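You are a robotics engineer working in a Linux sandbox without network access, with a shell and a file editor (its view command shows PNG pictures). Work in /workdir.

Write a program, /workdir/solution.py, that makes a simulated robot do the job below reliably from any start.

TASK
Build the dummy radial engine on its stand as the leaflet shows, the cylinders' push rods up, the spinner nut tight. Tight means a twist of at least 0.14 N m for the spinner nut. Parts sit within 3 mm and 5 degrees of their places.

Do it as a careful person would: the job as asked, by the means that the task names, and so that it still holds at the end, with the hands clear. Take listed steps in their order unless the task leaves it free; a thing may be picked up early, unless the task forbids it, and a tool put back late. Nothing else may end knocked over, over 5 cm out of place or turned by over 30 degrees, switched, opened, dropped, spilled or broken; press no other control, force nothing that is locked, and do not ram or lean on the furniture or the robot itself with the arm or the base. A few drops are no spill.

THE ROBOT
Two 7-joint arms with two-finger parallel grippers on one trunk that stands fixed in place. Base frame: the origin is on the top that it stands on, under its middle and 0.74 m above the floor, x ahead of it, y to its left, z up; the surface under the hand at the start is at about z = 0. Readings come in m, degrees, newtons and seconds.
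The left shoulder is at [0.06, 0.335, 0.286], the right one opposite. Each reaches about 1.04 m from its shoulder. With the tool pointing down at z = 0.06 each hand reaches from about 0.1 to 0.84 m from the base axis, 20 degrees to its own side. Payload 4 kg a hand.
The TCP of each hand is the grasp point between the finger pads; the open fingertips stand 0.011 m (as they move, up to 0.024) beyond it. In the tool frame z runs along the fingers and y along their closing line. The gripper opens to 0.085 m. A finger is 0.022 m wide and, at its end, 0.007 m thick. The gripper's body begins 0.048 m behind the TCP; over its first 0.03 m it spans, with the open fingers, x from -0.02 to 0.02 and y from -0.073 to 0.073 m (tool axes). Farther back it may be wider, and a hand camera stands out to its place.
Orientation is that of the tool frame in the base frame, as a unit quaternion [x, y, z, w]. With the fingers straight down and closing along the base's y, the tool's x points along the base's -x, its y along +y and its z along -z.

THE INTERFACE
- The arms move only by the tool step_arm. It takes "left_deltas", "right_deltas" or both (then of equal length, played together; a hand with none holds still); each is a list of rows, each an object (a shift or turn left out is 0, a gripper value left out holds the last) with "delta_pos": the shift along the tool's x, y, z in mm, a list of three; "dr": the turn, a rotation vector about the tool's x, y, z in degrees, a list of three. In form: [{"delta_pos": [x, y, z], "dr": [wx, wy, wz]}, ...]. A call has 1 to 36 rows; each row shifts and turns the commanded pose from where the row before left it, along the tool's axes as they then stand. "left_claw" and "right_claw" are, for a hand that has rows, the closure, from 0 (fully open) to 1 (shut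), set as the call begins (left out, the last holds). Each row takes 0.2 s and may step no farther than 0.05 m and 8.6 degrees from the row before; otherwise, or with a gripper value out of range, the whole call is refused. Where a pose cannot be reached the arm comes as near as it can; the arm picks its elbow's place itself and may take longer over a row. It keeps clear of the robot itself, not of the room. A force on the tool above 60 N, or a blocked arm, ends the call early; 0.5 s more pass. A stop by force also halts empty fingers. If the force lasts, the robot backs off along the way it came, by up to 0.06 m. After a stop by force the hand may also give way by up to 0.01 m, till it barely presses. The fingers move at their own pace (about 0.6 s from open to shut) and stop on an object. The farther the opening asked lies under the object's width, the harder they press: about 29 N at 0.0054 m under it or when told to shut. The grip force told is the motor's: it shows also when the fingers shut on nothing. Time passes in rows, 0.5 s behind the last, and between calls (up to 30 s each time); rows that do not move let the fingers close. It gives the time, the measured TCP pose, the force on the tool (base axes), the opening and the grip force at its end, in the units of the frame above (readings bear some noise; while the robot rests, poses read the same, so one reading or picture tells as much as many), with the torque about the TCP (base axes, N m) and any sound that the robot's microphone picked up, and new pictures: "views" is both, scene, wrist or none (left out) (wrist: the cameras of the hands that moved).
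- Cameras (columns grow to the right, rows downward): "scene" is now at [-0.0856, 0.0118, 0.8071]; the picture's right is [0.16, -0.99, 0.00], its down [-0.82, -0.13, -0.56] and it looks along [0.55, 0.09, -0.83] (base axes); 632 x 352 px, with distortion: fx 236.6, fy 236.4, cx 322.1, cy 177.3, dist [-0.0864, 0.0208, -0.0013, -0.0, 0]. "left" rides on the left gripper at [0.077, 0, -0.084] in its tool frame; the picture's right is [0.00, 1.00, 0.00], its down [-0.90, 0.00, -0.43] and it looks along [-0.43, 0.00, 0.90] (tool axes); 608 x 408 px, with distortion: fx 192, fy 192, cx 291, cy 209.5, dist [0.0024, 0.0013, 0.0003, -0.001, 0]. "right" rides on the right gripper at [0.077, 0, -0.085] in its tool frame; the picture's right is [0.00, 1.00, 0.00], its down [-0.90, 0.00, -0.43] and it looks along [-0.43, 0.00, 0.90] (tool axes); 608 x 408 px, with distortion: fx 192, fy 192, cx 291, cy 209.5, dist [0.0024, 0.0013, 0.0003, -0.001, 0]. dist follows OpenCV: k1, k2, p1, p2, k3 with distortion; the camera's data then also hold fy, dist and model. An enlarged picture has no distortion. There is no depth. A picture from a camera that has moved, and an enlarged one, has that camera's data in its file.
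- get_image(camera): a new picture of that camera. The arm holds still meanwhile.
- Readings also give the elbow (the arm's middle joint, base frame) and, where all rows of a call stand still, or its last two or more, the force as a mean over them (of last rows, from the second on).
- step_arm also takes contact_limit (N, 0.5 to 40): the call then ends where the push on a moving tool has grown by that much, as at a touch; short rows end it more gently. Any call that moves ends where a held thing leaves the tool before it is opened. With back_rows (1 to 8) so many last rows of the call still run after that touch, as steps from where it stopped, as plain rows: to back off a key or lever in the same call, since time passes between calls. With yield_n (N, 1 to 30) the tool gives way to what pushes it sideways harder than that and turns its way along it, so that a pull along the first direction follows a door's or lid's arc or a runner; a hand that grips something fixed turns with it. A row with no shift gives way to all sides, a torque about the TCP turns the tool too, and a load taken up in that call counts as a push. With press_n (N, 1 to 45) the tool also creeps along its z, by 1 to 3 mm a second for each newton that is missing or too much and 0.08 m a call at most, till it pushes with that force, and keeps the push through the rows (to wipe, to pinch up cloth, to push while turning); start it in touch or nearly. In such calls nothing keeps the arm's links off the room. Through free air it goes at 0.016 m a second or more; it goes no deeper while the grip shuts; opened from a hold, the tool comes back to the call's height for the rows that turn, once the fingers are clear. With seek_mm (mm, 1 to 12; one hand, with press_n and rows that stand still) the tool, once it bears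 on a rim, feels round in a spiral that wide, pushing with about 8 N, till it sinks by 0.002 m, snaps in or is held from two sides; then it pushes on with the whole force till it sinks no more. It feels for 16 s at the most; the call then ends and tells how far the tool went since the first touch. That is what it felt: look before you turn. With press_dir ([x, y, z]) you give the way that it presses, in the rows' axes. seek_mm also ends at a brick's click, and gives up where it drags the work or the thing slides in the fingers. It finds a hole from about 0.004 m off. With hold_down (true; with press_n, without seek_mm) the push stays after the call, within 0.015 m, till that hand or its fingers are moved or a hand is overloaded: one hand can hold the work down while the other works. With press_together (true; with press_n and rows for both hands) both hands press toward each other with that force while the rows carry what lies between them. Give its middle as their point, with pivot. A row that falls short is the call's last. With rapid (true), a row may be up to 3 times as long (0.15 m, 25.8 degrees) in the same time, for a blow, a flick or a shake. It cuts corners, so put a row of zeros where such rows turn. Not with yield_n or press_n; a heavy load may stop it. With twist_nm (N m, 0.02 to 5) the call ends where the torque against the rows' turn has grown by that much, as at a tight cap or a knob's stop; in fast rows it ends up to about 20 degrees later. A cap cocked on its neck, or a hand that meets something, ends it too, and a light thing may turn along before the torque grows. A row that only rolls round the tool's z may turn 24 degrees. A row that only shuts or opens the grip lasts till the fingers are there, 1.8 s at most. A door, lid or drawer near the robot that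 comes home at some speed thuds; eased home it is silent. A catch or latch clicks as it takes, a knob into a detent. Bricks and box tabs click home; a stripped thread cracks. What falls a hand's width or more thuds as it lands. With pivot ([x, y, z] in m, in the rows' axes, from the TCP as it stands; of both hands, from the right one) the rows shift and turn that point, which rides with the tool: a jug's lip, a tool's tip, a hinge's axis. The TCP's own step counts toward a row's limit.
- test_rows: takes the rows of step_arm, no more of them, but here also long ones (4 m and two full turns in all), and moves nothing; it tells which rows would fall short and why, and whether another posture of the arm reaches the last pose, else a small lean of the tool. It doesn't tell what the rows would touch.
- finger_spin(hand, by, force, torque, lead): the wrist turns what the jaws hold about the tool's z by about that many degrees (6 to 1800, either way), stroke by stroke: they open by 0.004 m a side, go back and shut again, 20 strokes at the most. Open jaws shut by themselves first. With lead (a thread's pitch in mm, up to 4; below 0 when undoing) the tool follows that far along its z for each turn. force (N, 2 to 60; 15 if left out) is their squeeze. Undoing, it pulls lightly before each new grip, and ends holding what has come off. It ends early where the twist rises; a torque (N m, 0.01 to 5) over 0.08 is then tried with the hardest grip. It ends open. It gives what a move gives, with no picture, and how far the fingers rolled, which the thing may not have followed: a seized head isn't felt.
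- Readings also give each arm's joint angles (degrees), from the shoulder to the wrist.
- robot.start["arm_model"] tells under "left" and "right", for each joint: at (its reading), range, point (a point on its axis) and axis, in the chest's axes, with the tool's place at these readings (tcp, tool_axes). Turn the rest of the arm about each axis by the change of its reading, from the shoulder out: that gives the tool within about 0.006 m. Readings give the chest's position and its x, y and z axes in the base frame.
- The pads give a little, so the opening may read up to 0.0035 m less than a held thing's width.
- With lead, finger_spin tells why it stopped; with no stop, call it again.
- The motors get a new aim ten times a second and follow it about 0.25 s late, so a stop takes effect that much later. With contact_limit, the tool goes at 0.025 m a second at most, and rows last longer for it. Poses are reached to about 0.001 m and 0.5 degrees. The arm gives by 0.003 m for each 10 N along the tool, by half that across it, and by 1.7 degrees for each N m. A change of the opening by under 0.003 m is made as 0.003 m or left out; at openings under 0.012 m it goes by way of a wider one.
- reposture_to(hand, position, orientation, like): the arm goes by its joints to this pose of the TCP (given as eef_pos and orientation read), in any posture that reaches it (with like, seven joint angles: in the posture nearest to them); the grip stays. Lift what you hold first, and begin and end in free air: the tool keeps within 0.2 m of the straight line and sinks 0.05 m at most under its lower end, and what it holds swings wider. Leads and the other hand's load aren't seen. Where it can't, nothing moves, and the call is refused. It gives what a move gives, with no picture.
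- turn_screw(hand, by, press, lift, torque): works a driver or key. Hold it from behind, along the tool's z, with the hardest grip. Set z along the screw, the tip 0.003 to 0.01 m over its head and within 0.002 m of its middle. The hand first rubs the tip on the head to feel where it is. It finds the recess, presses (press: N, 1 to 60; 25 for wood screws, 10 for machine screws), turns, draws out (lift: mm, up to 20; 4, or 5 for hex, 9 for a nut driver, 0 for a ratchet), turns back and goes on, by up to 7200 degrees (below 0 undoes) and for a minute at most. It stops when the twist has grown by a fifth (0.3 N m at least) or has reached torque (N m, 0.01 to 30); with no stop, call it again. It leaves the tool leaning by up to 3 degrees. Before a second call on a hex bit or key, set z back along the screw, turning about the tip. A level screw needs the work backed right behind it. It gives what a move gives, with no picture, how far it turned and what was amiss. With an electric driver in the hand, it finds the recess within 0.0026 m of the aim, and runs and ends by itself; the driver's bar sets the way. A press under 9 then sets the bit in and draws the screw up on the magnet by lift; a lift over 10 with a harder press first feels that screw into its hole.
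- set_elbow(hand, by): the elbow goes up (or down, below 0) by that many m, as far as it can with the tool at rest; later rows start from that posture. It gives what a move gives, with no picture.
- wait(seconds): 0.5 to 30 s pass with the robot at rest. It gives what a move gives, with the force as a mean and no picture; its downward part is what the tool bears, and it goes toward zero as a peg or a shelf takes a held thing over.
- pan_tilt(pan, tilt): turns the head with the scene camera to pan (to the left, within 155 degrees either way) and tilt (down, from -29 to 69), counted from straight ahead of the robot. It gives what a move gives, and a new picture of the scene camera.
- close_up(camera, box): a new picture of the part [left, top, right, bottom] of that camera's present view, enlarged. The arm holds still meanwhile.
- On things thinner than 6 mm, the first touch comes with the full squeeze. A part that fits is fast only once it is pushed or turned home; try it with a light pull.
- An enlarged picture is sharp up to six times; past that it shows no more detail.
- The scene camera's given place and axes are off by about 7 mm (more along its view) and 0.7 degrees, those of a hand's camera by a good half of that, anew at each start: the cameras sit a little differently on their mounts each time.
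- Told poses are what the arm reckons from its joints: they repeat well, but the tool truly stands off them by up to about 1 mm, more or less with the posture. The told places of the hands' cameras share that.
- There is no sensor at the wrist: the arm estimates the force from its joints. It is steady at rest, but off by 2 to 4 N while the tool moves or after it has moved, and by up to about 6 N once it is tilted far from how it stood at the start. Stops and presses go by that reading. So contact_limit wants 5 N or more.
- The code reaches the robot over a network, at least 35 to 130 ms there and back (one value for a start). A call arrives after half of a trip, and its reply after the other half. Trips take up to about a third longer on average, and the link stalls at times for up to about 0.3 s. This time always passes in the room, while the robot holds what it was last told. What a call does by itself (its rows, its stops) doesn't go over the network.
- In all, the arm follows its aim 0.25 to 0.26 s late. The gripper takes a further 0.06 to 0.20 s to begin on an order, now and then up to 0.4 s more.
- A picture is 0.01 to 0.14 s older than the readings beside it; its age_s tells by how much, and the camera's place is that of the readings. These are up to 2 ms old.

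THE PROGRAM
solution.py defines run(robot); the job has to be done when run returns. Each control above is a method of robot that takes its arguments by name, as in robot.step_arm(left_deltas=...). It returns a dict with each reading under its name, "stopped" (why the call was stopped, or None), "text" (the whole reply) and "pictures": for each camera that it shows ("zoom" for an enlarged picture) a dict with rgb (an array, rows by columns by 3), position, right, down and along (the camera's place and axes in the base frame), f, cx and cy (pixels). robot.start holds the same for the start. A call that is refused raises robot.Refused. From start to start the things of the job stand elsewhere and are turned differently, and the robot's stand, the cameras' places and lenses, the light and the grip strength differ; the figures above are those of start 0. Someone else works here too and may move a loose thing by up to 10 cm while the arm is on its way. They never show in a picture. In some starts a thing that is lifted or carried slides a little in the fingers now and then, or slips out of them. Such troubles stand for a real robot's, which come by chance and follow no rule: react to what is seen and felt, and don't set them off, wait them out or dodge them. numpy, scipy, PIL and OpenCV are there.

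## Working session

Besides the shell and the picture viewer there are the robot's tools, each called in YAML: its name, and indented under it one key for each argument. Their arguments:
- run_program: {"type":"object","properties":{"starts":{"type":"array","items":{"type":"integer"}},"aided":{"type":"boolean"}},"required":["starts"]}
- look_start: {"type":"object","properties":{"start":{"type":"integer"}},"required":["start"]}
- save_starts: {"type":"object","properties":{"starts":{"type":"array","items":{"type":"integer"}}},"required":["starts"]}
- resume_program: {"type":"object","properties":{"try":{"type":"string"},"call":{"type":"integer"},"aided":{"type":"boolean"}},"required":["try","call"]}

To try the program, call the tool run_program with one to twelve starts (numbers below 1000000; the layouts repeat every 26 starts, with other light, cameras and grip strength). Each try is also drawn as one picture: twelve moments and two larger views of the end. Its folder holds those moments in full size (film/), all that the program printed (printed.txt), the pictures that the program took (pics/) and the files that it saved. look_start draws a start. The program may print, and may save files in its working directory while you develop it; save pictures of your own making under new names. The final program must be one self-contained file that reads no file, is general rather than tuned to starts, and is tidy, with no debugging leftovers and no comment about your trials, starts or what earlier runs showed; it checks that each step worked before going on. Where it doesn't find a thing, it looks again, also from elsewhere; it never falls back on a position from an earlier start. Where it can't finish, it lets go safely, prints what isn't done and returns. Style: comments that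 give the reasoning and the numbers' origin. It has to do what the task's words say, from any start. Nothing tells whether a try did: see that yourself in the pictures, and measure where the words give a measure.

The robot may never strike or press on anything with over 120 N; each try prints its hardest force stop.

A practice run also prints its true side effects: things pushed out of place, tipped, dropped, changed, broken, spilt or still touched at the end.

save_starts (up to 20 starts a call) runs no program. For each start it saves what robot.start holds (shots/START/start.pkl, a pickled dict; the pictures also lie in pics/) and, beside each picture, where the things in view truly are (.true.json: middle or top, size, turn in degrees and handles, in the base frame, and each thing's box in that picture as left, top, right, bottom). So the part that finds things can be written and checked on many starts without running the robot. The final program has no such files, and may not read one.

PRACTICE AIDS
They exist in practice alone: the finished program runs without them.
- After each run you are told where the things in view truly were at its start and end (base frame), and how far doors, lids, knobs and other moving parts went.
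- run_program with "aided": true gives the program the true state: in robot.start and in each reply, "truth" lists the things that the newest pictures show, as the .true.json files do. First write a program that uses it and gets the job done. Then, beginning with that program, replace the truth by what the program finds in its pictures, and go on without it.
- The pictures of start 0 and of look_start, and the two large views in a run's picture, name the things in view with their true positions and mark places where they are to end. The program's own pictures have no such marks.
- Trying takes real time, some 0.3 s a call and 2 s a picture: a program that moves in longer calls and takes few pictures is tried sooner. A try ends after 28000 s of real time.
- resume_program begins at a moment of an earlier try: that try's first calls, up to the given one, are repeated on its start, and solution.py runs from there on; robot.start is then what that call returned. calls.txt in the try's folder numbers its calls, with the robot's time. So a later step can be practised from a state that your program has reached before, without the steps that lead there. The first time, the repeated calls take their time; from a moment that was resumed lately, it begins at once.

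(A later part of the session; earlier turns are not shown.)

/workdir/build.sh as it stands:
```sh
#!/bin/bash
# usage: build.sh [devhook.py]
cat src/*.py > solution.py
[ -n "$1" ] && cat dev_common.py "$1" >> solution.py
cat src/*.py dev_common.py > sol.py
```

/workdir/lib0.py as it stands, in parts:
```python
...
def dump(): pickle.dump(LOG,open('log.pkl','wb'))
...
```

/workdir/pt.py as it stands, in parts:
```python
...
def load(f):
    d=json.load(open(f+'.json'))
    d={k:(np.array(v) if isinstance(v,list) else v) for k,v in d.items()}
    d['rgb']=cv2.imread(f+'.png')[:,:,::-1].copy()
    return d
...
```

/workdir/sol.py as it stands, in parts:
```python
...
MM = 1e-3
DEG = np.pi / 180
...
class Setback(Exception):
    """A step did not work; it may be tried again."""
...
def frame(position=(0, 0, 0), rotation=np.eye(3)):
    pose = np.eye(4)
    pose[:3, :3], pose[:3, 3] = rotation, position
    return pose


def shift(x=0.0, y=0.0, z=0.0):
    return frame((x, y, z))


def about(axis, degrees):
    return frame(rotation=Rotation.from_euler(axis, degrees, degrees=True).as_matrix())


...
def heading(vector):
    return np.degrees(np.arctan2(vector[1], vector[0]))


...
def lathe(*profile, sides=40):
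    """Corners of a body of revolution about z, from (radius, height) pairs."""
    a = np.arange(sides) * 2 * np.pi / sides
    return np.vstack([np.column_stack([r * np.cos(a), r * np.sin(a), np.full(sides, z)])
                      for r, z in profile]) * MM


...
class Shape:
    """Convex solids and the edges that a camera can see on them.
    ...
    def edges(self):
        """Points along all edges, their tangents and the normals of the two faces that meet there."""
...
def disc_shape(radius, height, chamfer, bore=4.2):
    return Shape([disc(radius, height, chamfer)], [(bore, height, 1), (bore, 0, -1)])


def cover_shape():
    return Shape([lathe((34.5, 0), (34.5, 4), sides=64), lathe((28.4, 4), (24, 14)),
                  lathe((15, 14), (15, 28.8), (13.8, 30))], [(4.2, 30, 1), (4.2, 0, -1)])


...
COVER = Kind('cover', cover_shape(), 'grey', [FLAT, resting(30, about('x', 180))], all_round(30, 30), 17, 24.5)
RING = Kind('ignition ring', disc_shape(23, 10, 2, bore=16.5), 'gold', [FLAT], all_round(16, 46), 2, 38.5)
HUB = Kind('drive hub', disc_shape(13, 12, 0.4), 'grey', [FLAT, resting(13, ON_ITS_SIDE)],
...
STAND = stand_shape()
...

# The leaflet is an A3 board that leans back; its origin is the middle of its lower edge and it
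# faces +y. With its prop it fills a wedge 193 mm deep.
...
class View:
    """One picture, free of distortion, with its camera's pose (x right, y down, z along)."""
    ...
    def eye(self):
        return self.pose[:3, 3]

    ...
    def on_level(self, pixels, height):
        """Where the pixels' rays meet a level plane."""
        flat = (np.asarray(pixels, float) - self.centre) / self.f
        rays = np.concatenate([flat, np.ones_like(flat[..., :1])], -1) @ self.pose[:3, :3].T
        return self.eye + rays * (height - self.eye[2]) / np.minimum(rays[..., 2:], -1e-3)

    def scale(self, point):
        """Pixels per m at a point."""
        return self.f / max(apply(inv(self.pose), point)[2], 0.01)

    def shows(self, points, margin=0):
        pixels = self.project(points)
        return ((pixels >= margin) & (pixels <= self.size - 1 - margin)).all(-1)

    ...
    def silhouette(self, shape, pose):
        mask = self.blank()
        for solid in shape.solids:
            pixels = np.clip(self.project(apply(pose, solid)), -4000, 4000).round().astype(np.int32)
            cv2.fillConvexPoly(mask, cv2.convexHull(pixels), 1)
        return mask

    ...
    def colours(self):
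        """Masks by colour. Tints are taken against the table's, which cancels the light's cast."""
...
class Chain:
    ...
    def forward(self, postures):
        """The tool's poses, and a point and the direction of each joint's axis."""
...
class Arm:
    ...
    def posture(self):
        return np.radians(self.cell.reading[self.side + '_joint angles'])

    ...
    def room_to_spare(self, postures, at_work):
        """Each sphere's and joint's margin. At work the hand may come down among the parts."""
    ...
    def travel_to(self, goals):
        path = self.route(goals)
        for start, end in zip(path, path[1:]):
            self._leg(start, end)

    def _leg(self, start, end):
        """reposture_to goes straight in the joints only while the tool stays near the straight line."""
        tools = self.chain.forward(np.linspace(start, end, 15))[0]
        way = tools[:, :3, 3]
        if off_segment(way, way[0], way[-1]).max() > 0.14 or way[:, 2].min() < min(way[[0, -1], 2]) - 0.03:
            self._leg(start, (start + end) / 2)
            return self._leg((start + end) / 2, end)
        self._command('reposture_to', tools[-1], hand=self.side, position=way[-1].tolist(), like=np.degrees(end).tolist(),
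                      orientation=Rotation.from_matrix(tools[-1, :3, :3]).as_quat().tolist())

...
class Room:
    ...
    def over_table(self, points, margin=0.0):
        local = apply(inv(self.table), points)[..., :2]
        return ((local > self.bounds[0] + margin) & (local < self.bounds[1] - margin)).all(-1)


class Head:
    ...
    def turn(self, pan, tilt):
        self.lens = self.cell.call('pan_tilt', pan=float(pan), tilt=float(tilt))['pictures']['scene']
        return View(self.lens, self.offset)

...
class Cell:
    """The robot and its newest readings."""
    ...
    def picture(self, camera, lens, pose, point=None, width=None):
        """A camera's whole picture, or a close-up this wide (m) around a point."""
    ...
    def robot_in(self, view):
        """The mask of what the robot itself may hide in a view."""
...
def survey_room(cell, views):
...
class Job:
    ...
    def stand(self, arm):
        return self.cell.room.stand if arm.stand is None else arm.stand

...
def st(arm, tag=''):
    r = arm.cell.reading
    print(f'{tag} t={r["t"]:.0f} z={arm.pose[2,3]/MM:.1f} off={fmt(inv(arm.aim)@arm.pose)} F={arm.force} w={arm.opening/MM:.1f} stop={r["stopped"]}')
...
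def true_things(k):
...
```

View /workdir/tmp/m1.png

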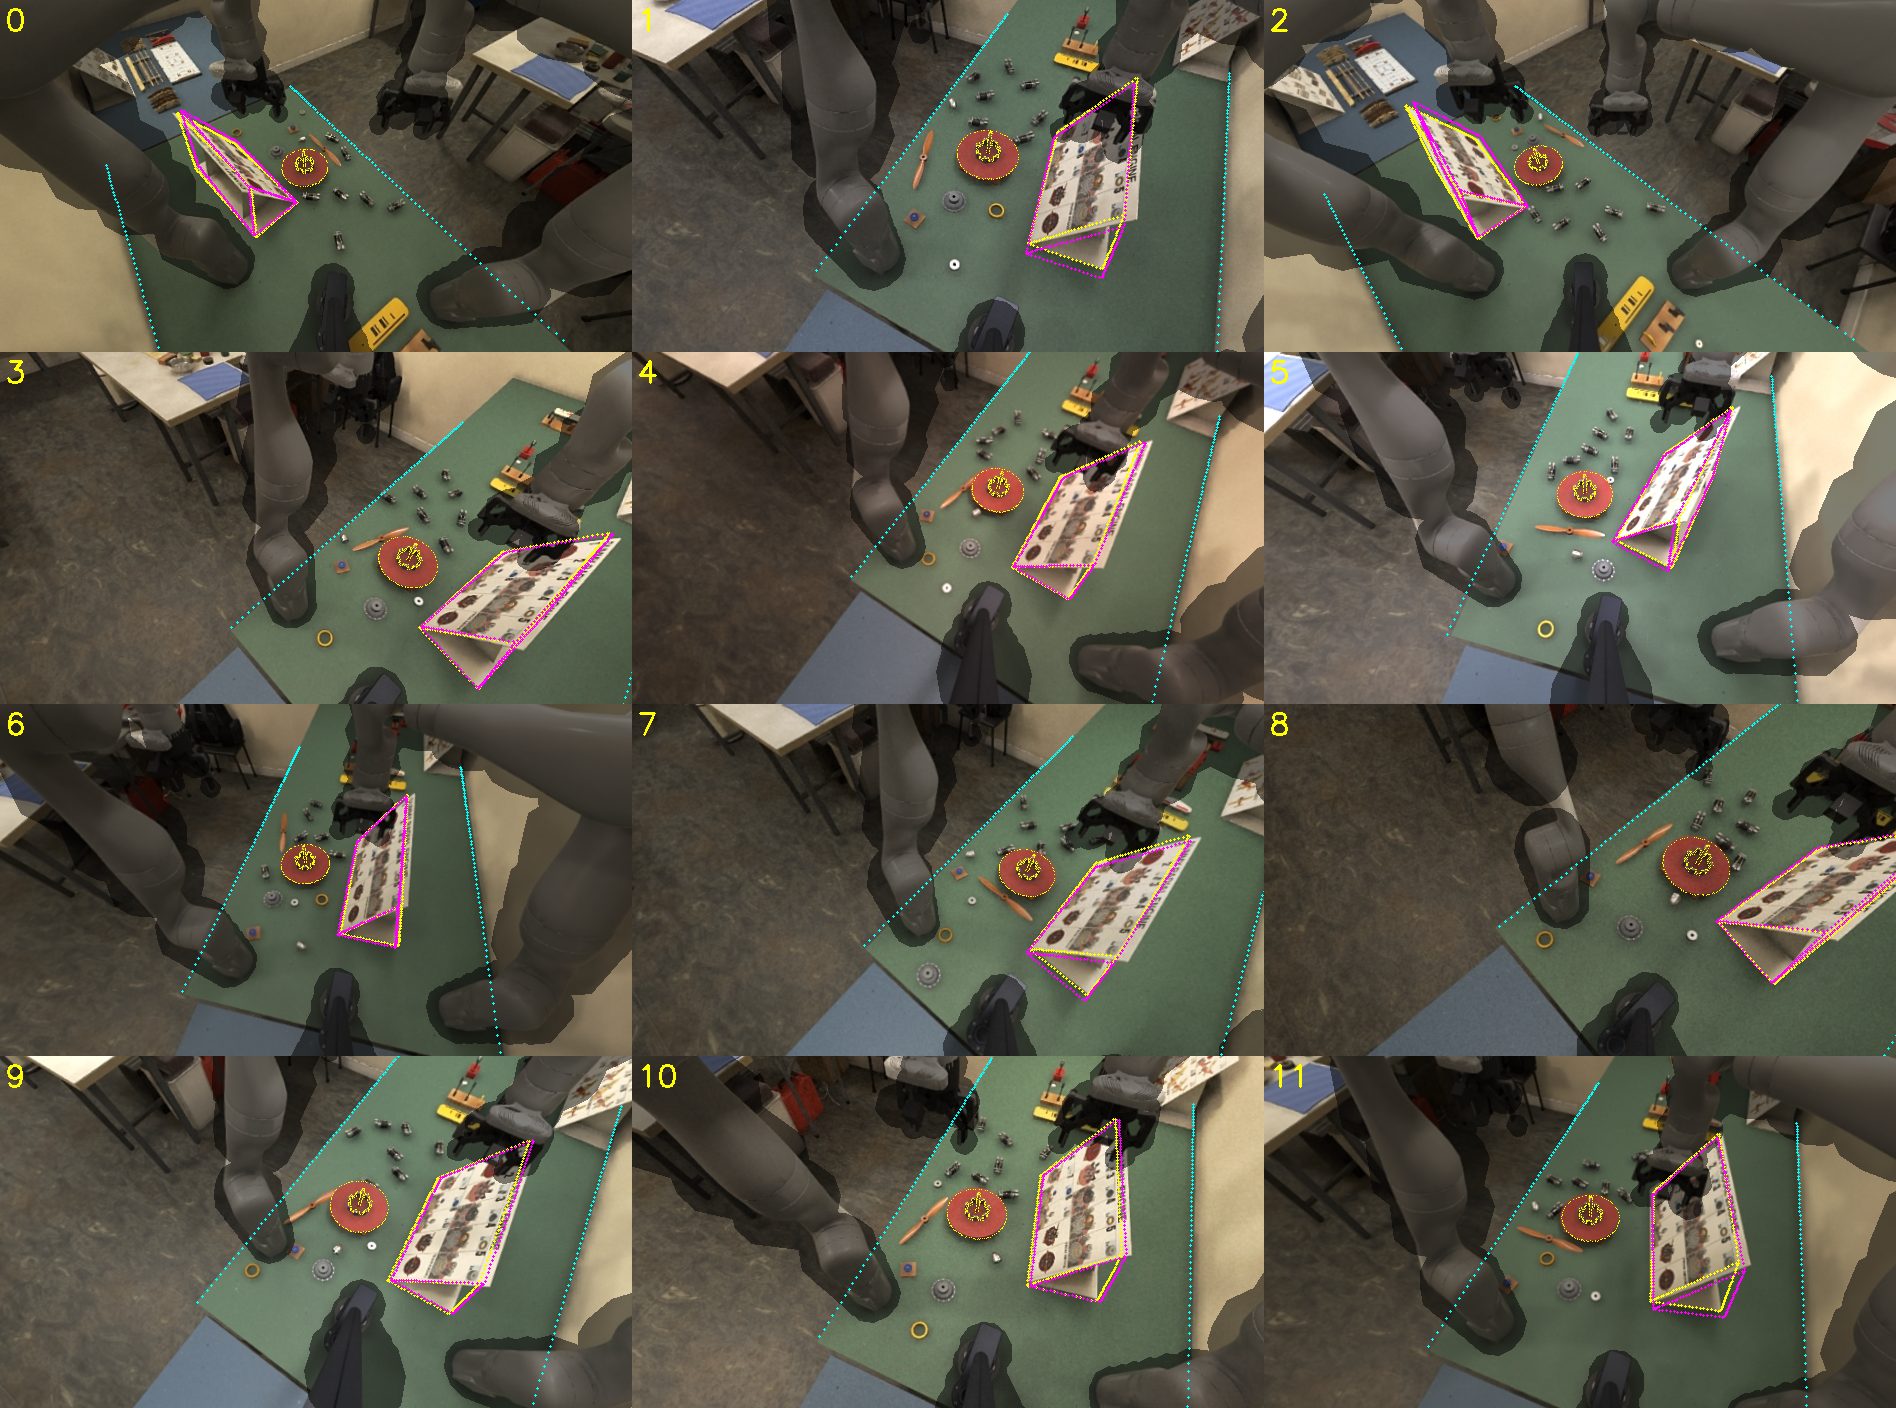

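```bash
cd /workdir && cat > /tmp/t.py <<'E'
import sys; sys.path.insert(0,'/workdir')
from sol import *
D=[]
for k in range(26):
    class R:
        Refused=ValueError
        start=pickle.load(open(f'shots/{k}/start.pkl','rb'))
    cell=Cell(R); v=View(R.start['pictures']['scene'])
    _,lf=true_things(k)
    TL=frame(np.r_[lf['centre'][:2],0])@about('z',lf['yaw']+180)@shift(y=.0965)
    D.append((v,TL,np.where(cell.robot_in(v),0,1-2.*v.colours['table'])))
def sh(ty,tz,fy,s,w=210):
    board=np.array([[x,y,z] for x in (-210,210) for y,z in ((0,0),(ty,tz))]+[[0,-5,0]])*MM
    prop=np.array([[x,y,z] for x in (-w,w) for y,z in ((0,0),(ty*s,tz*s),(fy,0))])*MM
    return Shape([board,prop])
def sc(p):
    S=sh(*p); return sum((v.silhouette(S,T)*m).sum() for v,T,m in D)
p=np.array([-150,265,-193,.7,210.]); st=np.array([8,8,8,.05,8])
for it in range(8):
    for i in range(5):
        c=[p+st[i]*d*np.eye(5)[i] for d in (-1,0,1)]
        p=max(c,key=sc)
    print(p,sc(p))
    if it>3: st=st/2
E
python /tmp/t.py
```

```text
[-150.   273.  -193.     0.7  202. ] 241411.0
[-150.   273.  -193.     0.7  202. ] 241411.0
[-150.   273.  -193.     0.7  202. ] 241411.0
[-150.   273.  -193.     0.7  202. ] 241411.0
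[-150.   273.  -193.     0.7  202. ] 241411.0
[-150.     269.    -193.       0.675  202.   ] 241585.0
[-150.     269.    -193.       0.675  202.   ] 241585.0
[-150.     269.    -193.       0.675  202.   ] 241585.0
```

```bash
cd /workdir && python - <<'E'
p='src/b_shapes.py'; s=open(p).read()
s=s[:s.index('# The leaflet is an A3')]+'''# The leaflet is an A3 board that leans back on a prop; its origin is the middle of its lower edge and it faces +y.
LEAFLET = Shape([np.array([[x, y, z] for x in (-210, 210) for y, z in section]) * MM for section in
                 (((0, 0), (-151, 267), (-5, 0)), ((0, 0), (-103, 182), (-193, 0)))], spacing=10 * MM)
'''
s=s.replace('''def cover_shape():''','''def ring_shape():
    """Put together from wedges, so that the table shows through it."""
    profile = (16.5, 0), (21, 0), (23, 2), (23, 8), (21, 10), (16.5, 10), (15.4, 8.9), (15.4, 1.1)
    corners = lathe(*profile, sides=24).reshape(len(profile), 24, 3)
    return Shape([corners[:, [k - 1, k]].reshape(-1, 3) for k in range(24)])


def cover_shape():''')
s=s.replace("disc_shape(23, 10, 2, bore=16.5)","ring_shape()")
open(p,'w').write(s)
p='src/d_arm.py'; s=open(p).read()
s=s.replace('''    def _leg(self''','''    def park(self):
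        """Upper arm upright and forearm level, pointing as far from the other arm as the wall allows."""
        outward = np.sign(self.chain.points[1][1])
        goals = np.radians([[outward * turn, 0, 0, 90, 0, 20, 0] for turn in range(45, -91, -15)])
        goals[:, 6] = np.clip(self.posture[6], -2.8, 2.8)
        goals = goals[self.room_to_spare(goals, False).min(1) > 0.02][:1]
        if not len(goals):
            raise Setback(f'the {self.side} arm has no room to wait in')
        if np.abs(goals - self.posture).max() > 3 * DEG:
            self.travel_to(goals)

    def _leg(self''')
open(p,'w').write(s)
E
cat > dev_d.py <<'E'
def run(robot):
    cell = Cell(robot)
    views = [View(cell.head.lens)] + [cell.head.turn(pan, 62) for pan in (-40, 40)]
    cell.room = room = survey_room(cell, views)
    print('room', room.stand[:2, 3].round(3), round(heading(room.table[:3, 0]), 1), room.bounds.round(2).tolist())
    for arm in sorted(cell.arms, key=lambda arm: norm(arm.chain.points[1] - room.stand[:3, 3])):
        arm.park(); print(arm.side, np.degrees(arm.posture).round(), cell.reading['t'])
    whole = cell.head.turn(heading(room.stand[:3, 3] - [-.16, 0, 0]), 60)
    rec = dict(whole=cell.head.lens, room=(room.stand, room.leaflet, room.table, room.bounds), reading={k: v for k, v in cell.reading.items() if k != 'pictures'}, zooms=[])
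    hidden = cell.robot_in(whole) | (whole.silhouette(LEAFLET, room.leaflet) > 0) | (whole.silhouette(STAND, room.stand) > 0)
    hidden = cv2.dilate(hidden.astype(np.uint8), np.ones((3, 3)))
    n, lab, stats, cen = cv2.connectedComponentsWithStats((~whole.colours['table'] & (hidden == 0)).astype(np.uint8))
    places = [(whole.on_level(c, .012), s) for c, s in zip(cen[1:], stats[1:]) if 12 < s[4] < 1500]
    places = [(p, s) for p, s in places if room.over_table(p, .005) and norm(p - room.stand[:3, 3]) < .62]
    while places:
        p, s = places[0]
        pic = cell.picture('scene', cell.head.lens, whole.pose, p, max(.28, 2.2 * max(s[2], s[3]) / whole.scale(p)))
        rec['zooms'].append(pic); v = View(pic)
        places = [(q, t) for q, t in places[1:] if not v.shows(q, v.scale(q) * (.01 + max(t[2], t[3]) / 2 / whole.scale(q)))]
    print(len(rec['zooms']), 'zooms', cell.reading['t'])
    pickle.dump(rec, open('survey.pkl', 'wb'))
E
./build.sh dev_d.py && python - <<'E'
import sys; sys.path.insert(0,'/workdir')
from sol import *
import time; t=time.time(); print(len(RING.shape.edges[0]), time.time()-t)
E
```

```text
672 0.027785062789916992
```

run_program:
  starts: [26,28,29,30,31,33,34,35,38,39,43,46]

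```text
start 26: the program crashed; ended at 4 s after 2 calls; force stops 0; side effects: none; picture: runs/016_start26/film.png
truly, at the start (base frame, m): finned cylinder middle [0.373, 0.018, 0.015], turned -125.0 degrees; finned cylinder middle [0.347, 0.125, 0.015], turned -91.0 degrees; finned cylinder middle [0.653, 0.086, 0.015], turned 71.0 degrees; finned cylinder middle [0.572, 0.018, 0.015], turned 30.0 degrees; finned cylinder middle [0.356, -0.187, 0.015], turned -57.0 degrees; finned cylinder middle [0.193, 0.005, 0.015], turned -161.0 degrees; finned cylinder middle [0.367, -0.08, 0.015], turned 51.0 degrees; crankcase cover middle [0.548, 0.314, 0.015], turned -10.0 degrees; ignition ring middle [0.632, 0.525, 0.005], turned 178.0 degrees; drive hub middle [0.809, 0.253, 0.006], turned -88.0 degrees; wooden propeller middle [0.594, 0.113, 0.006], turned -134.0 degrees; propeller washer middle [0.695, 0.273, 0.016], turned 34.0 degrees; spinner nut middle [0.629, 0.22, 0.013], turned 114.0 degrees; leaflet middle [0.372, 0.402, 0.133], turned 52.0 degrees
truly, at the end (base frame, m): finned cylinder middle [0.373, 0.018, 0.015], turned -125.0 degrees; finned cylinder middle [0.347, 0.125, 0.015], turned -91.0 degrees; finned cylinder middle [0.653, 0.086, 0.015], turned 71.0 degrees; finned cylinder middle [0.572, 0.018, 0.015], turned 30.0 degrees; finned cylinder middle [0.356, -0.187, 0.015], turned -57.0 degrees; finned cylinder middle [0.193, 0.005, 0.015], turned -161.0 degrees; finned cylinder middle [0.367, -0.08, 0.015], turned 51.0 degrees; crankcase cover middle [0.548, 0.314, 0.015], turned -10.0 degrees; ignition ring middle [0.632, 0.525, 0.005], turned 178.0 degrees; drive hub middle [0.809, 0.253, 0.006], turned -88.0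 degrees; wooden propeller middle [0.594, 0.113, 0.006], turned -134.0 degrees; propeller washer middle [0.695, 0.273, 0.016], turned 34.0 degrees; spinner nut middle [0.629, 0.22, 0.013], turned 114.0 degrees; leaflet middle [0.372, 0.402, 0.133], turned 52.0 degrees
leaflet 1.5
room [0.46 0.17] 44.5 [[-1.04, -0.45], [0.97, 0.46]]
Traceback (most recent call last):
  File "solution.py", line 1344, in run
    arm.park(); print(arm.side, np.degrees(arm.posture).round(), cell.reading['t'])
    ~~~~~~~~^^
  File "solution.py", line 726, in park
    raise Setback(f'the {self.side} arm has no room to wait in')
<run_path>.Setback: the left arm has no room to wait in

start 28: the program ran to its end; ended at 20 s after 15 calls; force stops 0; side effects: none; picture: runs/016_start28/film.png
truly, at the start (base frame, m): finned cylinder middle [0.282, -0.265, 0.015], turned -109.0 degrees; finned cylinder middle [0.191, -0.057, 0.015], turned 31.0 degrees; finned cylinder middle [0.261, 0.173, 0.015], turned 35.0 degrees; finned cylinder middle [0.268, -0.11, 0.015], turned 70.0 degrees; finned cylinder middle [0.392, 0.0, 0.015], turned 130.0 degrees; finned cylinder middle [0.226, 0.077, 0.015], turned 125.0 degrees; finned cylinder middle [0.368, 0.108, 0.015], turned 108.0 degrees; crankcase cover middle [0.622, 0.219, 0.015], turned 62.0 degrees; ignition ring middle [0.767, 0.411, 0.005], turned 94.0 degrees; drive hub middle [0.58, 0.294, 0.006], turned -170.0 degrees; wooden propeller middle [0.652, 0.087, 0.006], turned -125.0 degrees; propeller washer middle [0.68, 0.299, 0.016], turned 26.0 degrees; spinner nut middle [0.755, 0.2, 0.013], turned -163.0 degrees; leaflet middle [0.405, 0.415, 0.133], turned 36.0 degrees
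truly, at the end (base frame, m): finned cylinder middle [0.282, -0.265, 0.015], turned -109.0 degrees; finned cylinder middle [0.191, -0.057, 0.015], turned 31.0 degrees; finned cylinder middle [0.261, 0.173, 0.015], turned 35.0 degrees; finned cylinder middle [0.268, -0.11, 0.015], turned 70.0 degrees; finned cylinder middle [0.392, 0.0, 0.015], turned 130.0 degrees; finned cylinder middle [0.226, 0.077, 0.015], turned 125.0 degrees; finned cylinder middle [0.368, 0.108, 0.015], turned 108.0 degrees; crankcase cover middle [0.622, 0.219, 0.015], turned 62.0 degrees; ignition ring middle [0.767, 0.411, 0.005], turned 94.0 degrees; drive hub middle [0.58, 0.294, 0.006], turned -170.0 degrees; wooden propeller middle [0.652, 0.087, 0.006], turned -125.0 degrees; propeller washer middle [0.68, 0.299, 0.016], turned 26.0 degrees; spinner nut middle [0.755, 0.2, 0.013], turned -163.0 degrees
leaflet 1.57
room [0.48 0.17] 45.0 [[-1.1, -0.48], [1.01, 0.45]]
left [ 39.  -0.   9.  90.   0.  20. 139.] 11.4
right [-31.  -0.  14.  90.   1.  20. 139.] 17.3
8 zooms 18.8

start 29: the program crashed; ended at 10 s after 3 calls; force stops 0; side effects: none; picture: runs/016_start29/film.png
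truly, at the start (base frame, m): finned cylinder middle [0.617, 0.224, 0.015], turned 65.0 degrees; finned cylinder middle [0.864, 0.27, 0.015], turned -147.0 degrees; finned cylinder middle [0.601, 0.368, 0.015], turned 89.0 degrees; finned cylinder middle [0.798, 0.192, 0.015], turned 159.0 degrees; finned cylinder middle [0.709, 0.295, 0.015], turned 85.0 degrees; finned cylinder middle [0.555, 0.098, 0.015], turned -128.0 degrees; finned cylinder middle [0.702, 0.115, 0.015], turned 23.0 degrees; crankcase cover middle [0.22, 0.141, 0.015], turned 136.0 degrees; ignition ring middle [0.054, 0.191, 0.005], turned -111.0 degrees; drive hub middle [0.325, 0.059, 0.006], turned 173.0 degrees; wooden propeller middle [0.434, 0.277, 0.006], turned 158.0 degrees; propeller washer middle [0.257, 0.306, 0.016], turned 149.0 degrees; spinner nut middle [0.343, 0.371, 0.013], turned 75.0 degrees; leaflet middle [0.458, -0.115, 0.133], turned 170.0 degrees; washer peg middle [0.257, 0.306, 0.011], turned 149.0 degrees
truly, at the end (base frame, m): finned cylinder middle [0.617, 0.224, 0.015], turned 65.0 degrees; finned cylinder middle [0.864, 0.27, 0.015], turned -147.0 degrees; finned cylinder middle [0.601, 0.368, 0.015], turned 89.0 degrees; finned cylinder middle [0.798, 0.192, 0.015], turned 159.0 degrees; finned cylinder middle [0.709, 0.295, 0.015], turned 85.0 degrees; finned cylinder middle [0.555, 0.098, 0.015], turned -128.0 degrees; finned cylinder middle [0.702, 0.115, 0.015], turned 23.0 degrees; crankcase cover middle [0.22, 0.141, 0.015], turned 136.0 degrees; ignition ring middle [0.054, 0.191, 0.005], turned -111.0 degrees; drive hub middle [0.325, 0.059, 0.006], turned 173.0 degrees; wooden propeller middle [0.434, 0.277, 0.006], turned 158.0 degrees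; propeller washer middle [0.257, 0.306, 0.016], turned 149.0 degrees; spinner nut middle [0.343, 0.371, 0.013], turned 75.0 degrees; leaflet middle [0.458, -0.115, 0.133], turned 170.0 degrees
leaflet 1.37
room [0.415 0.165] 180.0 [[-1.29, -0.43], [0.11, 0.5]]
left [  36.   -0.    6.   90.    1.   20. -141.] 9.6
Traceback (most recent call last):
  File "solution.py", line 1344, in run
    arm.park(); print(arm.side, np.degrees(arm.posture).round(), cell.reading['t'])
    ~~~~~~~~^^
  File "solution.py", line 726, in park
    raise Setback(f'the {self.side} arm has no room to wait in')
<run_path>.Setback: the right arm has no room to wait in

start 30: the program ran to its end; ended at 24 s after 15 calls; force stops 0; side effects: none; picture: runs/016_start30/film.png
truly, at the start (base frame, m): finned cylinder middle [0.533, 0.276, 0.015], turned -97.0 degrees; finned cylinder middle [0.674, 0.285, 0.015], turned 154.0 degrees; finned cylinder middle [0.549, 0.076, 0.015], turned -123.0 degrees; finned cylinder middle [0.762, 0.098, 0.015], turned 97.0 degrees; finned cylinder middle [0.78, 0.249, 0.015], turned 30.0 degrees; finned cylinder middle [0.596, 0.31, 0.015], turned -64.0 degrees; finned cylinder middle [0.64, 0.085, 0.015], turned 10.0 degrees; crankcase cover middle [0.172, 0.132, 0.015], turned 40.0 degrees; ignition ring middle [0.069, 0.228, 0.005], turned -107.0 degrees; drive hub middle [0.02, 0.127, 0.006], turned 132.0 degrees; wooden propeller middle [0.359, 0.269, 0.006], turned 166.0 degrees; propeller washer middle [0.198, 0.321, 0.016], turned -159.0 degrees; spinner nut middle [0.289, 0.18, 0.013], turned 144.0 degrees; leaflet middle [0.4, -0.113, 0.133], turned 179.0 degrees
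truly, at the end (base frame, m): finned cylinder middle [0.533, 0.276, 0.015], turned -97.0 degrees; finned cylinder middle [0.674, 0.285, 0.015], turned 154.0 degrees; finned cylinder middle [0.549, 0.076, 0.015], turned -123.0 degrees; finned cylinder middle [0.762, 0.098, 0.015], turned 97.0 degrees; finned cylinder middle [0.78, 0.249, 0.015], turned 30.0 degrees; finned cylinder middle [0.596, 0.31, 0.015], turned -64.0 degrees; finned cylinder middle [0.64, 0.085, 0.015], turned 10.0 degrees; crankcase cover middle [0.172, 0.132, 0.015], turned 40.0 degrees; ignition ring middle [0.069, 0.228, 0.005], turned -107.0 degrees; drive hub middle [0.02, 0.127, 0.006], turned 132.0 degrees; wooden propeller middle [0.359, 0.269, 0.006], turned 166.0 degrees; propeller washer middle [0.198, 0.321, 0.016], turned -159.0 degrees; spinner nut middle [0.289, 0.18, 0.013], turned 144.0 degrees
leaflet 1.58
room [0.39 0.15] 180.0 [[-1.29, -0.39], [0.12, 0.49]]
left [  8.   0.  -7.  90.   0.  20. 152.] 10.7
right [ 44.  -0.  14.  90.  -1.  20. 135.] 21.3
9 zooms 22.7

start 31: the program crashed; ended at 13 s after 3 calls; force stops 0; side effects: none; picture: runs/016_start31/film.png
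truly, at the start (base frame, m): finned cylinder middle [0.477, 0.3, 0.015], turned 9.0 degrees; finned cylinder middle [0.546, 0.244, 0.015], turned -77.0 degrees; finned cylinder middle [0.7, 0.173, 0.015], turned 70.0 degrees; finned cylinder middle [0.609, 0.192, 0.015], turned 81.0 degrees; finned cylinder middle [0.724, 0.064, 0.015], turned 180.0 degrees; finned cylinder middle [0.812, 0.151, 0.015], turned -143.0 degrees; finned cylinder middle [0.561, 0.086, 0.015], turned 10.0 degrees; crankcase cover middle [0.169, 0.04, 0.015], turned 92.0 degrees; ignition ring middle [-0.034, 0.154, 0.005], turned -58.0 degrees; drive hub middle [0.497, 0.089, 0.006], turned -104.0 degrees; wooden propeller middle [0.27, 0.174, 0.006], turned 96.0 degrees; propeller washer middle [0.162, 0.359, 0.016], turned 171.0 degrees; spinner nut middle [0.195, 0.125, 0.013], turned -103.0 degrees; leaflet middle [0.453, -0.122, 0.133], turned 164.0 degrees
truly, at the end (base frame, m): finned cylinder middle [0.477, 0.3, 0.015], turned 9.0 degrees; finned cylinder middle [0.546, 0.244, 0.015], turned -77.0 degrees; finned cylinder middle [0.7, 0.173, 0.015], turned 70.0 degrees; finned cylinder middle [0.609, 0.192, 0.015], turned 81.0 degrees; finned cylinder middle [0.724, 0.064, 0.015], turned 180.0 degrees; finned cylinder middle [0.812, 0.151, 0.015], turned -143.0 degrees; finned cylinder middle [0.561, 0.086, 0.015], turned 10.0 degrees; crankcase cover middle [0.169, 0.04, 0.015], turned 92.0 degrees; ignition ring middle [-0.034, 0.154, 0.005], turned -58.0 degrees; drive hub middle [0.497, 0.089, 0.006], turned -104.0 degrees; wooden propeller middle [0.27, 0.174, 0.006], turned 96.0 degrees; propeller washer middle [0.162, 0.359, 0.016], turned 171.0 degrees; spinner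 nut middle [0.195, 0.125, 0.013], turned -103.0 degrees; leaflet middle [0.453, -0.122, 0.133], turned 164.0 degrees
leaflet 1.53
room [0.395 0.15 ] 180.0 [[-1.29, -0.39], [0.12, 0.5]]
left [   6.    0.  -10.   90.    1.   20. -127.] 12.9
Traceback (most recent call last):
  File "solution.py", line 1344, in run
    arm.park(); print(arm.side, np.degrees(arm.posture).round(), cell.reading['t'])
    ~~~~~~~~^^
  File "solution.py", line 726, in park
    raise Setback(f'the {self.side} arm has no room to wait in')
<run_path>.Setback: the right arm has no room to wait in

start 33: the program crashed; ended at 10 s after 3 calls; force stops 0; side effects: none; picture: runs/016_start33/film.png
truly, at the start (base frame, m): finned cylinder middle [0.601, 0.268, 0.015], turned 140.0 degrees; finned cylinder middle [0.693, 0.344, 0.015], turned 40.0 degrees; finned cylinder middle [0.701, 0.029, 0.015], turned -37.0 degrees; finned cylinder middle [0.685, 0.147, 0.015], turned 152.0 degrees; finned cylinder middle [0.532, 0.172, 0.015], turned -148.0 degrees; finned cylinder middle [0.446, 0.27, 0.015], turned -34.0 degrees; finned cylinder middle [0.61, 0.107, 0.015], turned 75.0 degrees; crankcase cover middle [-0.051, 0.2, 0.015], turned -3.0 degrees; ignition ring middle [0.07, 0.238, 0.005], turned -150.0 degrees; drive hub middle [0.213, 0.245, 0.006], turned -143.0 degrees; wooden propeller middle [0.291, 0.169, 0.006], turned -96.0 degrees; propeller washer middle [0.273, 0.346, 0.016], turned 159.0 degrees; spinner nut middle [0.352, 0.363, 0.013], turned 141.0 degrees; leaflet middle [0.404, -0.097, 0.133], turned 176.0 degrees; washer peg middle [0.273, 0.346, 0.011], turned 159.0 degrees
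truly, at the end (base frame, m): finned cylinder middle [0.601, 0.268, 0.015], turned 140.0 degrees; finned cylinder middle [0.693, 0.344, 0.015], turned 40.0 degrees; finned cylinder middle [0.701, 0.029, 0.015], turned -37.0 degrees; finned cylinder middle [0.685, 0.147, 0.015], turned 152.0 degrees; finned cylinder middle [0.532, 0.172, 0.015], turned -148.0 degrees; finned cylinder middle [0.446, 0.27, 0.015], turned -34.0 degrees; finned cylinder middle [0.61, 0.107, 0.015], turned 75.0 degrees; crankcase cover middle [-0.051, 0.2, 0.015], turned -3.0 degrees; ignition ring middle [0.07, 0.238, 0.005], turned -150.0 degrees; drive hub middle [0.213, 0.245, 0.006], turned -143.0 degrees; wooden propeller middle [0.291, 0.169, 0.006], turned -96.0 degrees; propeller washer middle [0.273, 0.346, 0.016], turned 159.0 degrees; spinner nut middle [0.352, 0.363, 0.013], turned 141.0 degrees; leaflet middle [0.404, -0.097, 0.133], turned 176.0 degrees
leaflet 1.46
room [0.41 0.14] 180.0 [[-1.29, -0.39], [0.13, 0.53]]
left [  26.   -0.   11.   90.    0.   20. -144.] 9.8
Traceback (most recent call last):
  File "solution.py", line 1344, in run
    arm.park(); print(arm.side, np.degrees(arm.posture).round(), cell.reading['t'])
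    ~~~~~~~~^^
  File "solution.py", line 726, in park
    raise Setback(f'the {self.side} arm has no room to wait in')
<run_path>.Setback: the right arm has no room to wait in

start 34: the program ran to its end; ended at 17 s after 15 calls; force stops 0; side effects: none; picture: runs/016_start34/film.png
truly, at the start (base frame, m): finned cylinder middle [0.712, 0.342, 0.015], turned 36.0 degrees; finned cylinder middle [0.543, 0.25, 0.015], turned 19.0 degrees; finned cylinder middle [0.741, 0.199, 0.015], turned -169.0 degrees; finned cylinder middle [0.636, 0.245, 0.015], turned -155.0 degrees; finned cylinder middle [0.509, 0.08, 0.015], turned -169.0 degrees; finned cylinder middle [0.636, 0.136, 0.015], turned -87.0 degrees; finned cylinder middle [0.539, 0.148, 0.015], turned 96.0 degrees; crankcase cover middle [0.147, 0.159, 0.015], turned 11.0 degrees; ignition ring middle [-0.038, 0.285, 0.005], turned -165.0 degrees; drive hub middle [0.247, 0.036, 0.006], turned -34.0 degrees; wooden propeller middle [0.371, 0.311, 0.006], turned -5.0 degrees; propeller washer middle [0.171, 0.337, 0.016], turned -164.0 degrees; spinner nut middle [0.286, 0.13, 0.013], turned -172.0 degrees; leaflet middle [0.523, -0.114, 0.133], turned 171.0 degrees
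truly, at the end (base frame, m): finned cylinder middle [0.712, 0.342, 0.015], turned 36.0 degrees; finned cylinder middle [0.543, 0.25, 0.015], turned 19.0 degrees; finned cylinder middle [0.741, 0.199, 0.015], turned -169.0 degrees; finned cylinder middle [0.636, 0.245, 0.015], turned -155.0 degrees; finned cylinder middle [0.509, 0.08, 0.015], turned -169.0 degrees; finned cylinder middle [0.636, 0.136, 0.015], turned -87.0 degrees; finned cylinder middle [0.539, 0.148, 0.015], turned 96.0 degrees; crankcase cover middle [0.147, 0.159, 0.015], turned 11.0 degrees; ignition ring middle [-0.038, 0.285, 0.005], turned -165.0 degrees; drive hub middle [0.247, 0.036, 0.006], turned -34.0 degrees; wooden propeller middle [0.371, 0.311, 0.006], turned -5.0 degrees; propeller washer middle [0.171, 0.337, 0.016], turned -164.0 degrees; spinner nut middle [0.286, 0.13, 0.013], turned -172.0 degrees
leaflet 1.45
room [0.405 0.155] -179.5 [[-1.29, -0.4], [0.11, 0.5]]
left [  26.   -0.   11.   90.    0.   20. -150.] 10.0
right [ 33.  -0.   3.  90.   0.  20. 133.] 14.0
10 zooms 15.4

start 35: the program crashed; ended at 10 s after 3 calls; force stops 0; side effects: none; picture: runs/016_start35/film.png
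truly, at the start (base frame, m): finned cylinder middle [0.571, 0.159, 0.015], turned -112.0 degrees; finned cylinder middle [0.674, 0.265, 0.015], turned 118.0 degrees; finned cylinder middle [0.681, 0.035, 0.015], turned -159.0 degrees; finned cylinder middle [0.7, 0.177, 0.015], turned -144.0 degrees; finned cylinder middle [0.578, 0.339, 0.015], turned 157.0 degrees; finned cylinder middle [0.501, 0.105, 0.015], turned -114.0 degrees; finned cylinder middle [0.408, 0.173, 0.015], turned -97.0 degrees; crankcase cover middle [0.071, 0.142, 0.015], turned -175.0 degrees; ignition ring middle [-0.049, 0.321, 0.005], turned 49.0 degrees; drive hub middle [0.217, 0.056, 0.006], turned -124.0 degrees; wooden propeller middle [0.236, 0.295, 0.006], turned 159.0 degrees; propeller washer middle [0.075, 0.249, 0.016], turned -180.0 degrees; spinner nut middle [0.152, 0.138, 0.013], turned -9.0 degrees; leaflet middle [0.37, -0.126, 0.133], turned -177.0 degrees
truly, at the end (base frame, m): finned cylinder middle [0.571, 0.159, 0.015], turned -112.0 degrees; finned cylinder middle [0.674, 0.265, 0.015], turned 118.0 degrees; finned cylinder middle [0.681, 0.035, 0.015], turned -159.0 degrees; finned cylinder middle [0.7, 0.177, 0.015], turned -144.0 degrees; finned cylinder middle [0.578, 0.339, 0.015], turned 157.0 degrees; finned cylinder middle [0.501, 0.105, 0.015], turned -114.0 degrees; finned cylinder middle [0.408, 0.173, 0.015], turned -97.0 degrees; crankcase cover middle [0.071, 0.142, 0.015], turned -175.0 degrees; ignition ring middle [-0.049, 0.321, 0.005], turned 49.0 degrees; drive hub middle [0.217, 0.056, 0.006], turned -124.0 degrees; wooden propeller middle [0.236, 0.295, 0.006], turned 159.0 degrees; propeller washer middle [0.075, 0.249, 0.016],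 turned -180.0 degrees; spinner nut middle [0.152, 0.138, 0.013], turned -9.0 degrees; leaflet middle [0.37, -0.126, 0.133], turned -177.0 degrees
leaflet 1.46
room [0.295 0.17 ] 180.0 [[-1.29, -0.42], [0.23, 0.48]]
left [  38.   -0.    8.   90.    1.   20. -148.] 9.9
Traceback (most recent call last):
  File "solution.py", line 1344, in run
    arm.park(); print(arm.side, np.degrees(arm.posture).round(), cell.reading['t'])
    ~~~~~~~~^^
  File "solution.py", line 726, in park
    raise Setback(f'the {self.side} arm has no room to wait in')
<run_path>.Setback: the right arm has no room to wait in

start 38: the program ran to its end; ended at 16 s after 14 calls; force stops 0; side effects: none; picture: runs/016_start38/film.png
truly, at the start (base frame, m): finned cylinder middle [0.263, -0.409, 0.015], turned 163.0 degrees; finned cylinder middle [0.154, -0.384, 0.015], turned 172.0 degrees; finned cylinder middle [0.316, -0.319, 0.015], turned 94.0 degrees; finned cylinder middle [0.19, -0.132, 0.015], turned 2.0 degrees; finned cylinder middle [0.16, -0.239, 0.015], turned -41.0 degrees; finned cylinder middle [0.32, -0.119, 0.015], turned 55.0 degrees; finned cylinder middle [0.245, -0.315, 0.015], turned 48.0 degrees; crankcase cover middle [0.835, -0.28, 0.015], turned -49.0 degrees; ignition ring middle [0.635, -0.253, 0.005], turned 25.0 degrees; drive hub middle [0.434, -0.088, 0.006], turned 73.0 degrees; wooden propeller middle [0.519, -0.382, 0.006], turned 10.0 degrees; propeller washer middle [0.722, -0.335, 0.016], turned 2.0 degrees; spinner nut middle [0.373, -0.289, 0.013], turned 88.0 degrees; leaflet middle [0.511, 0.076, 0.133], turned -9.0 degrees; washer peg middle [0.722, -0.335, 0.011], turned 2.0 degrees
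truly, at the end (base frame, m): finned cylinder middle [0.263, -0.409, 0.015], turned 163.0 degrees; finned cylinder middle [0.154, -0.384, 0.015], turned 172.0 degrees; finned cylinder middle [0.316, -0.319, 0.015], turned 94.0 degrees; finned cylinder middle [0.19, -0.132, 0.015], turned 2.0 degrees; finned cylinder middle [0.16, -0.239, 0.015], turned -41.0 degrees; finned cylinder middle [0.32, -0.119, 0.015], turned 55.0 degrees; finned cylinder middle [0.245, -0.315, 0.015], turned 48.0 degrees; crankcase cover middle [0.835, -0.28, 0.015], turned -49.0 degrees; ignition ring middle [0.635, -0.253, 0.005], turned 25.0 degrees; drive hub middle [0.434, -0.088, 0.006], turned 73.0 degrees; wooden propeller middle [0.519, -0.382, 0.006], turned 10.0 degrees; propeller washer middle [0.722, -0.335, 0.016], turned 2.0 degrees; spinner nut middle [0.373, -0.289, 0.013], turned 88.0 degrees
leaflet 1.48
room [ 0.46 -0.2 ] 0.0 [[-0.57, -0.46], [1.0, 0.46]]
right [ -30.   -0.   16.   90.    0.   20. -151.] 8.8
left [ 39.   0.  -6.  90.  -0.  20. 142.] 13.4
9 zooms 15.1

start 39: the program ran to its end; ended at 17 s after 15 calls; force stops 0; side effects: none; picture: runs/016_start39/film.png
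truly, at the start (base frame, m): finned cylinder middle [0.39, -0.32, 0.015], turned -7.0 degrees; finned cylinder middle [0.193, -0.113, 0.015], turned -163.0 degrees; finned cylinder middle [0.158, -0.362, 0.015], turned -120.0 degrees; finned cylinder middle [0.042, -0.185, 0.015], turned -73.0 degrees; finned cylinder middle [0.338, -0.394, 0.015], turned -170.0 degrees; finned cylinder middle [0.323, -0.223, 0.015], turned 78.0 degrees; finned cylinder middle [0.124, -0.245, 0.015], turned -116.0 degrees; crankcase cover middle [0.658, -0.161, 0.015], turned -149.0 degrees; ignition ring middle [0.898, -0.38, 0.005], turned -106.0 degrees; drive hub middle [0.246, -0.282, 0.006], turned 111.0 degrees; wooden propeller middle [0.644, -0.392, 0.006], turned -2.0 degrees; propeller washer middle [0.615, -0.322, 0.016], turned -10.0 degrees; spinner nut middle [0.796, -0.121, 0.013], turned 153.0 degrees; leaflet middle [0.533, 0.075, 0.133], turned -18.0 degrees
truly, at the end (base frame, m): finned cylinder middle [0.39, -0.32, 0.015], turned -7.0 degrees; finned cylinder middle [0.193, -0.113, 0.015], turned -163.0 degrees; finned cylinder middle [0.158, -0.362, 0.015], turned -120.0 degrees; finned cylinder middle [0.042, -0.185, 0.015], turned -73.0 degrees; finned cylinder middle [0.338, -0.394, 0.015], turned -170.0 degrees; finned cylinder middle [0.323, -0.223, 0.015], turned 78.0 degrees; finned cylinder middle [0.124, -0.245, 0.015], turned -116.0 degrees; crankcase cover middle [0.658, -0.161, 0.015], turned -149.0 degrees; ignition ring middle [0.898, -0.38, 0.005], turned -106.0 degrees; drive hub middle [0.246, -0.282, 0.006], turned 111.0 degrees; wooden propeller middle [0.644, -0.392, 0.006], turned -2.0 degrees; spinner nut middle [0.796, -0.121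, 0.013], turned 153.0 degrees
leaflet 1.46
room [ 0.445 -0.215] 0.0 [[-0.52, -0.47], [0.97, 0.44]]
right [ -14.   -1.   31.   91.    1.   20. -152.] 9.6
left [ 51.  -0.   6.  90.  -0.  20. 133.] 13.8
10 zooms 15.6

start 43: the program crashed; ended at 9 s after 3 calls; force stops 0; side effects: none; picture: runs/016_start43/film.png
truly, at the start (base frame, m): finned cylinder middle [0.495, -0.312, 0.015], turned 92.0 degrees; finned cylinder middle [0.312, -0.256, 0.015], turned -56.0 degrees; finned cylinder middle [0.179, -0.3, 0.015], turned -131.0 degrees; finned cylinder middle [0.112, -0.061, 0.015], turned -143.0 degrees; finned cylinder middle [0.177, -0.367, 0.015], turned 7.0 degrees; finned cylinder middle [0.14, -0.14, 0.015], turned -92.0 degrees; finned cylinder middle [0.248, -0.165, 0.015], turned 105.0 degrees; crankcase cover middle [0.756, -0.411, 0.015], turned -33.0 degrees; ignition ring middle [0.634, -0.247, 0.005], turned -2.0 degrees; drive hub middle [0.529, -0.091, 0.006], turned 128.0 degrees; wooden propeller middle [0.495, -0.401, 0.006], turned 8.0 degrees; propeller washer middle [0.75, -0.273, 0.016], turned -9.0 degrees; spinner nut middle [0.789, -0.148, 0.013], turned -101.0 degrees; leaflet middle [0.421, 0.059, 0.133], turned 5.0 degrees
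truly, at the end (base frame, m): finned cylinder middle [0.495, -0.312, 0.015], turned 92.0 degrees; finned cylinder middle [0.312, -0.256, 0.015], turned -56.0 degrees; finned cylinder middle [0.179, -0.3, 0.015], turned -131.0 degrees; finned cylinder middle [0.112, -0.061, 0.015], turned -143.0 degrees; finned cylinder middle [0.177, -0.367, 0.015], turned 7.0 degrees; finned cylinder middle [0.14, -0.14, 0.015], turned -92.0 degrees; finned cylinder middle [0.248, -0.165, 0.015], turned 105.0 degrees; crankcase cover middle [0.756, -0.411, 0.015], turned -33.0 degrees; ignition ring middle [0.634, -0.247, 0.005], turned -2.0 degrees; drive hub middle [0.529, -0.091, 0.006], turned 128.0 degrees; wooden propeller middle [0.495, -0.401, 0.006], turned 8.0 degrees; propeller washer middle [0.75, -0.273, 0.016], turned -9.0 degrees; spinner nut middle [0.789, -0.148, 0.013], turned -101.0 degrees; leaflet middle [0.421, 0.059, 0.133], turned 5.0 degrees
leaflet 1.42
room [ 0.44  -0.205] 0.0 [[-0.49, -0.46], [0.98, 0.46]]
right [ -33.   -0.   12.   90.    0.   20. -152.] 8.8
Traceback (most recent call last):
  File "solution.py", line 1344, in run
    arm.park(); print(arm.side, np.degrees(arm.posture).round(), cell.reading['t'])
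    ~~~~~~~~^^
  File "solution.py", line 726, in park
    raise Setback(f'the {self.side} arm has no room to wait in')
<run_path>.Setback: the left arm has no room to wait in

start 46: the program ran to its end; ended at 17 s after 15 calls; force stops 0; side effects: none; picture: runs/016_start46/film.png
truly, at the start (base frame, m): finned cylinder middle [0.21, -0.041, 0.015], turned 153.0 degrees; finned cylinder middle [-0.026, -0.197, 0.015], turned -94.0 degrees; finned cylinder middle [0.255, -0.174, 0.015], turned 91.0 degrees; finned cylinder middle [0.103, -0.166, 0.015], turned -178.0 degrees; finned cylinder middle [0.255, -0.318, 0.015], turned 158.0 degrees; finned cylinder middle [0.367, -0.297, 0.015], turned -30.0 degrees; finned cylinder middle [0.179, -0.247, 0.015], turned 112.0 degrees; crankcase cover middle [0.584, -0.101, 0.015], turned -8.0 degrees; ignition ring middle [0.785, -0.232, 0.005], turned -127.0 degrees; drive hub middle [0.586, -0.176, 0.006], turned 65.0 degrees; wooden propeller middle [0.438, -0.365, 0.006], turned 0.0 degrees; propeller washer middle [0.678, -0.261, 0.016], turned -25.0 degrees; spinner nut middle [0.713, -0.085, 0.013], turned -46.0 degrees; leaflet middle [0.499, 0.109, 0.133], turned -14.0 degrees
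truly, at the end (base frame, m): finned cylinder middle [0.21, -0.041, 0.015], turned 153.0 degrees; finned cylinder middle [-0.026, -0.197, 0.015], turned -94.0 degrees; finned cylinder middle [0.255, -0.174, 0.015], turned 91.0 degrees; finned cylinder middle [0.103, -0.166, 0.015], turned -178.0 degrees; finned cylinder middle [0.255, -0.318, 0.015], turned 158.0 degrees; finned cylinder middle [0.367, -0.297, 0.015], turned -30.0 degrees; finned cylinder middle [0.179, -0.247, 0.015], turned 112.0 degrees; crankcase cover middle [0.584, -0.101, 0.015], turned -8.0 degrees; ignition ring middle [0.785, -0.232, 0.005], turned -127.0 degrees; drive hub middle [0.586, -0.176, 0.006], turned 65.0 degrees; wooden propeller middle [0.438, -0.365, 0.006], turned 0.0 degrees; propeller washer middle [0.678, -0.261, 0.016], turned -25.0 degrees; spinner nut middle [0.713, -0.085, 0.013], turned -46.0 degrees
leaflet 1.51
room [ 0.415 -0.155] 0.0 [[-0.51, -0.42], [0.95, 0.51]]
right [ -26.   -1.   18.   90.    0.   20. -152.] 9.6
left [ 35.   0. -10.  90.   1.  20. 143.] 14.2
10 zooms 15.9
```

```bash
cd /workdir && cat runs/016_start30/calls.txt | cut -c1-300 | head -8; cat > /tmp/t.py <<'E'
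import sys; sys.path.insert(0,'/workdir')
from sol import *
for k in (3,4):
    class R:
        Refused=ValueError
        start=pickle.load(open(f'shots/{k}/start.pkl','rb'))
    cell=Cell(R); v=View(R.start['pictures']['scene']); cell.room=survey_room(cell,[v])
    for arm in cell.arms:
        outward = np.sign(arm.chain.points[1][1])
        goals = np.radians([[outward * turn, 0, 0, 90, 0, 20, 0] for turn in range(45, -91, -15)])
        m=arm.room_to_spare(goals,False)
        print(arm.side,m.min(1).round(3),m.argmin(1), arm.chain.forward(goals[3:4])[0][0,:3,3].round(3))
print(arm.chain.points.round(3), arm.chain.axes.round(2))
E
python /tmp/t.py
```

```text
1 2.0 s pan_tilt
2 4.1 s pan_tilt
3 10.7 s reposture_to
4 17.0 s reposture_to
5 21.3 s reposture_to
6 22.7 s pan_tilt
7 22.9 s close_up
8 23.0 s close_up
leaflet 1.36
left [-0.103 -0.004  0.107  0.197  0.217  0.216  0.215  0.214  0.213  0.211] [10  9  9  7  3  3  3  3  3  3] [0.665 0.329 0.601]
right [-0.369 -0.252 -0.111 -0.03   0.004  0.016  0.03   0.042 -0.049 -0.064] [15 15 15  5  5  4  4  3 16 15] [ 0.665 -0.329  0.601]
leaflet 1.38
left [-0.085  0.02   0.129  0.218  0.217  0.216  0.215  0.214  0.212  0.211] [10 11  9  3  3  3  3  3  3  3] [0.665 0.329 0.601]
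right [-0.329 -0.212 -0.071 -0.049  0.014  0.031  0.045  0.033 -0.102 -0.071] [15 15 15 11  4  4  3 16 16 15] [ 0.665 -0.329  0.601]
[[ 0.06  -0.33   0.157]
 [ 0.06  -0.335  0.286]
 [ 0.06  -0.342  0.496]
 [ 0.06  -0.335  0.707]
 [ 0.06  -0.329  0.915]
 [ 0.06  -0.329  1.021]
 [ 0.06  -0.329  1.188]] [[ 0.  0.  1.]
 [ 0.  1.  0.]
 [-0.  0. -1.]
 [ 0.  1. -0.]
 [-0. -0. -1.]
 [ 0.  1. -0.]
 [-0. -0. -1.]]
```

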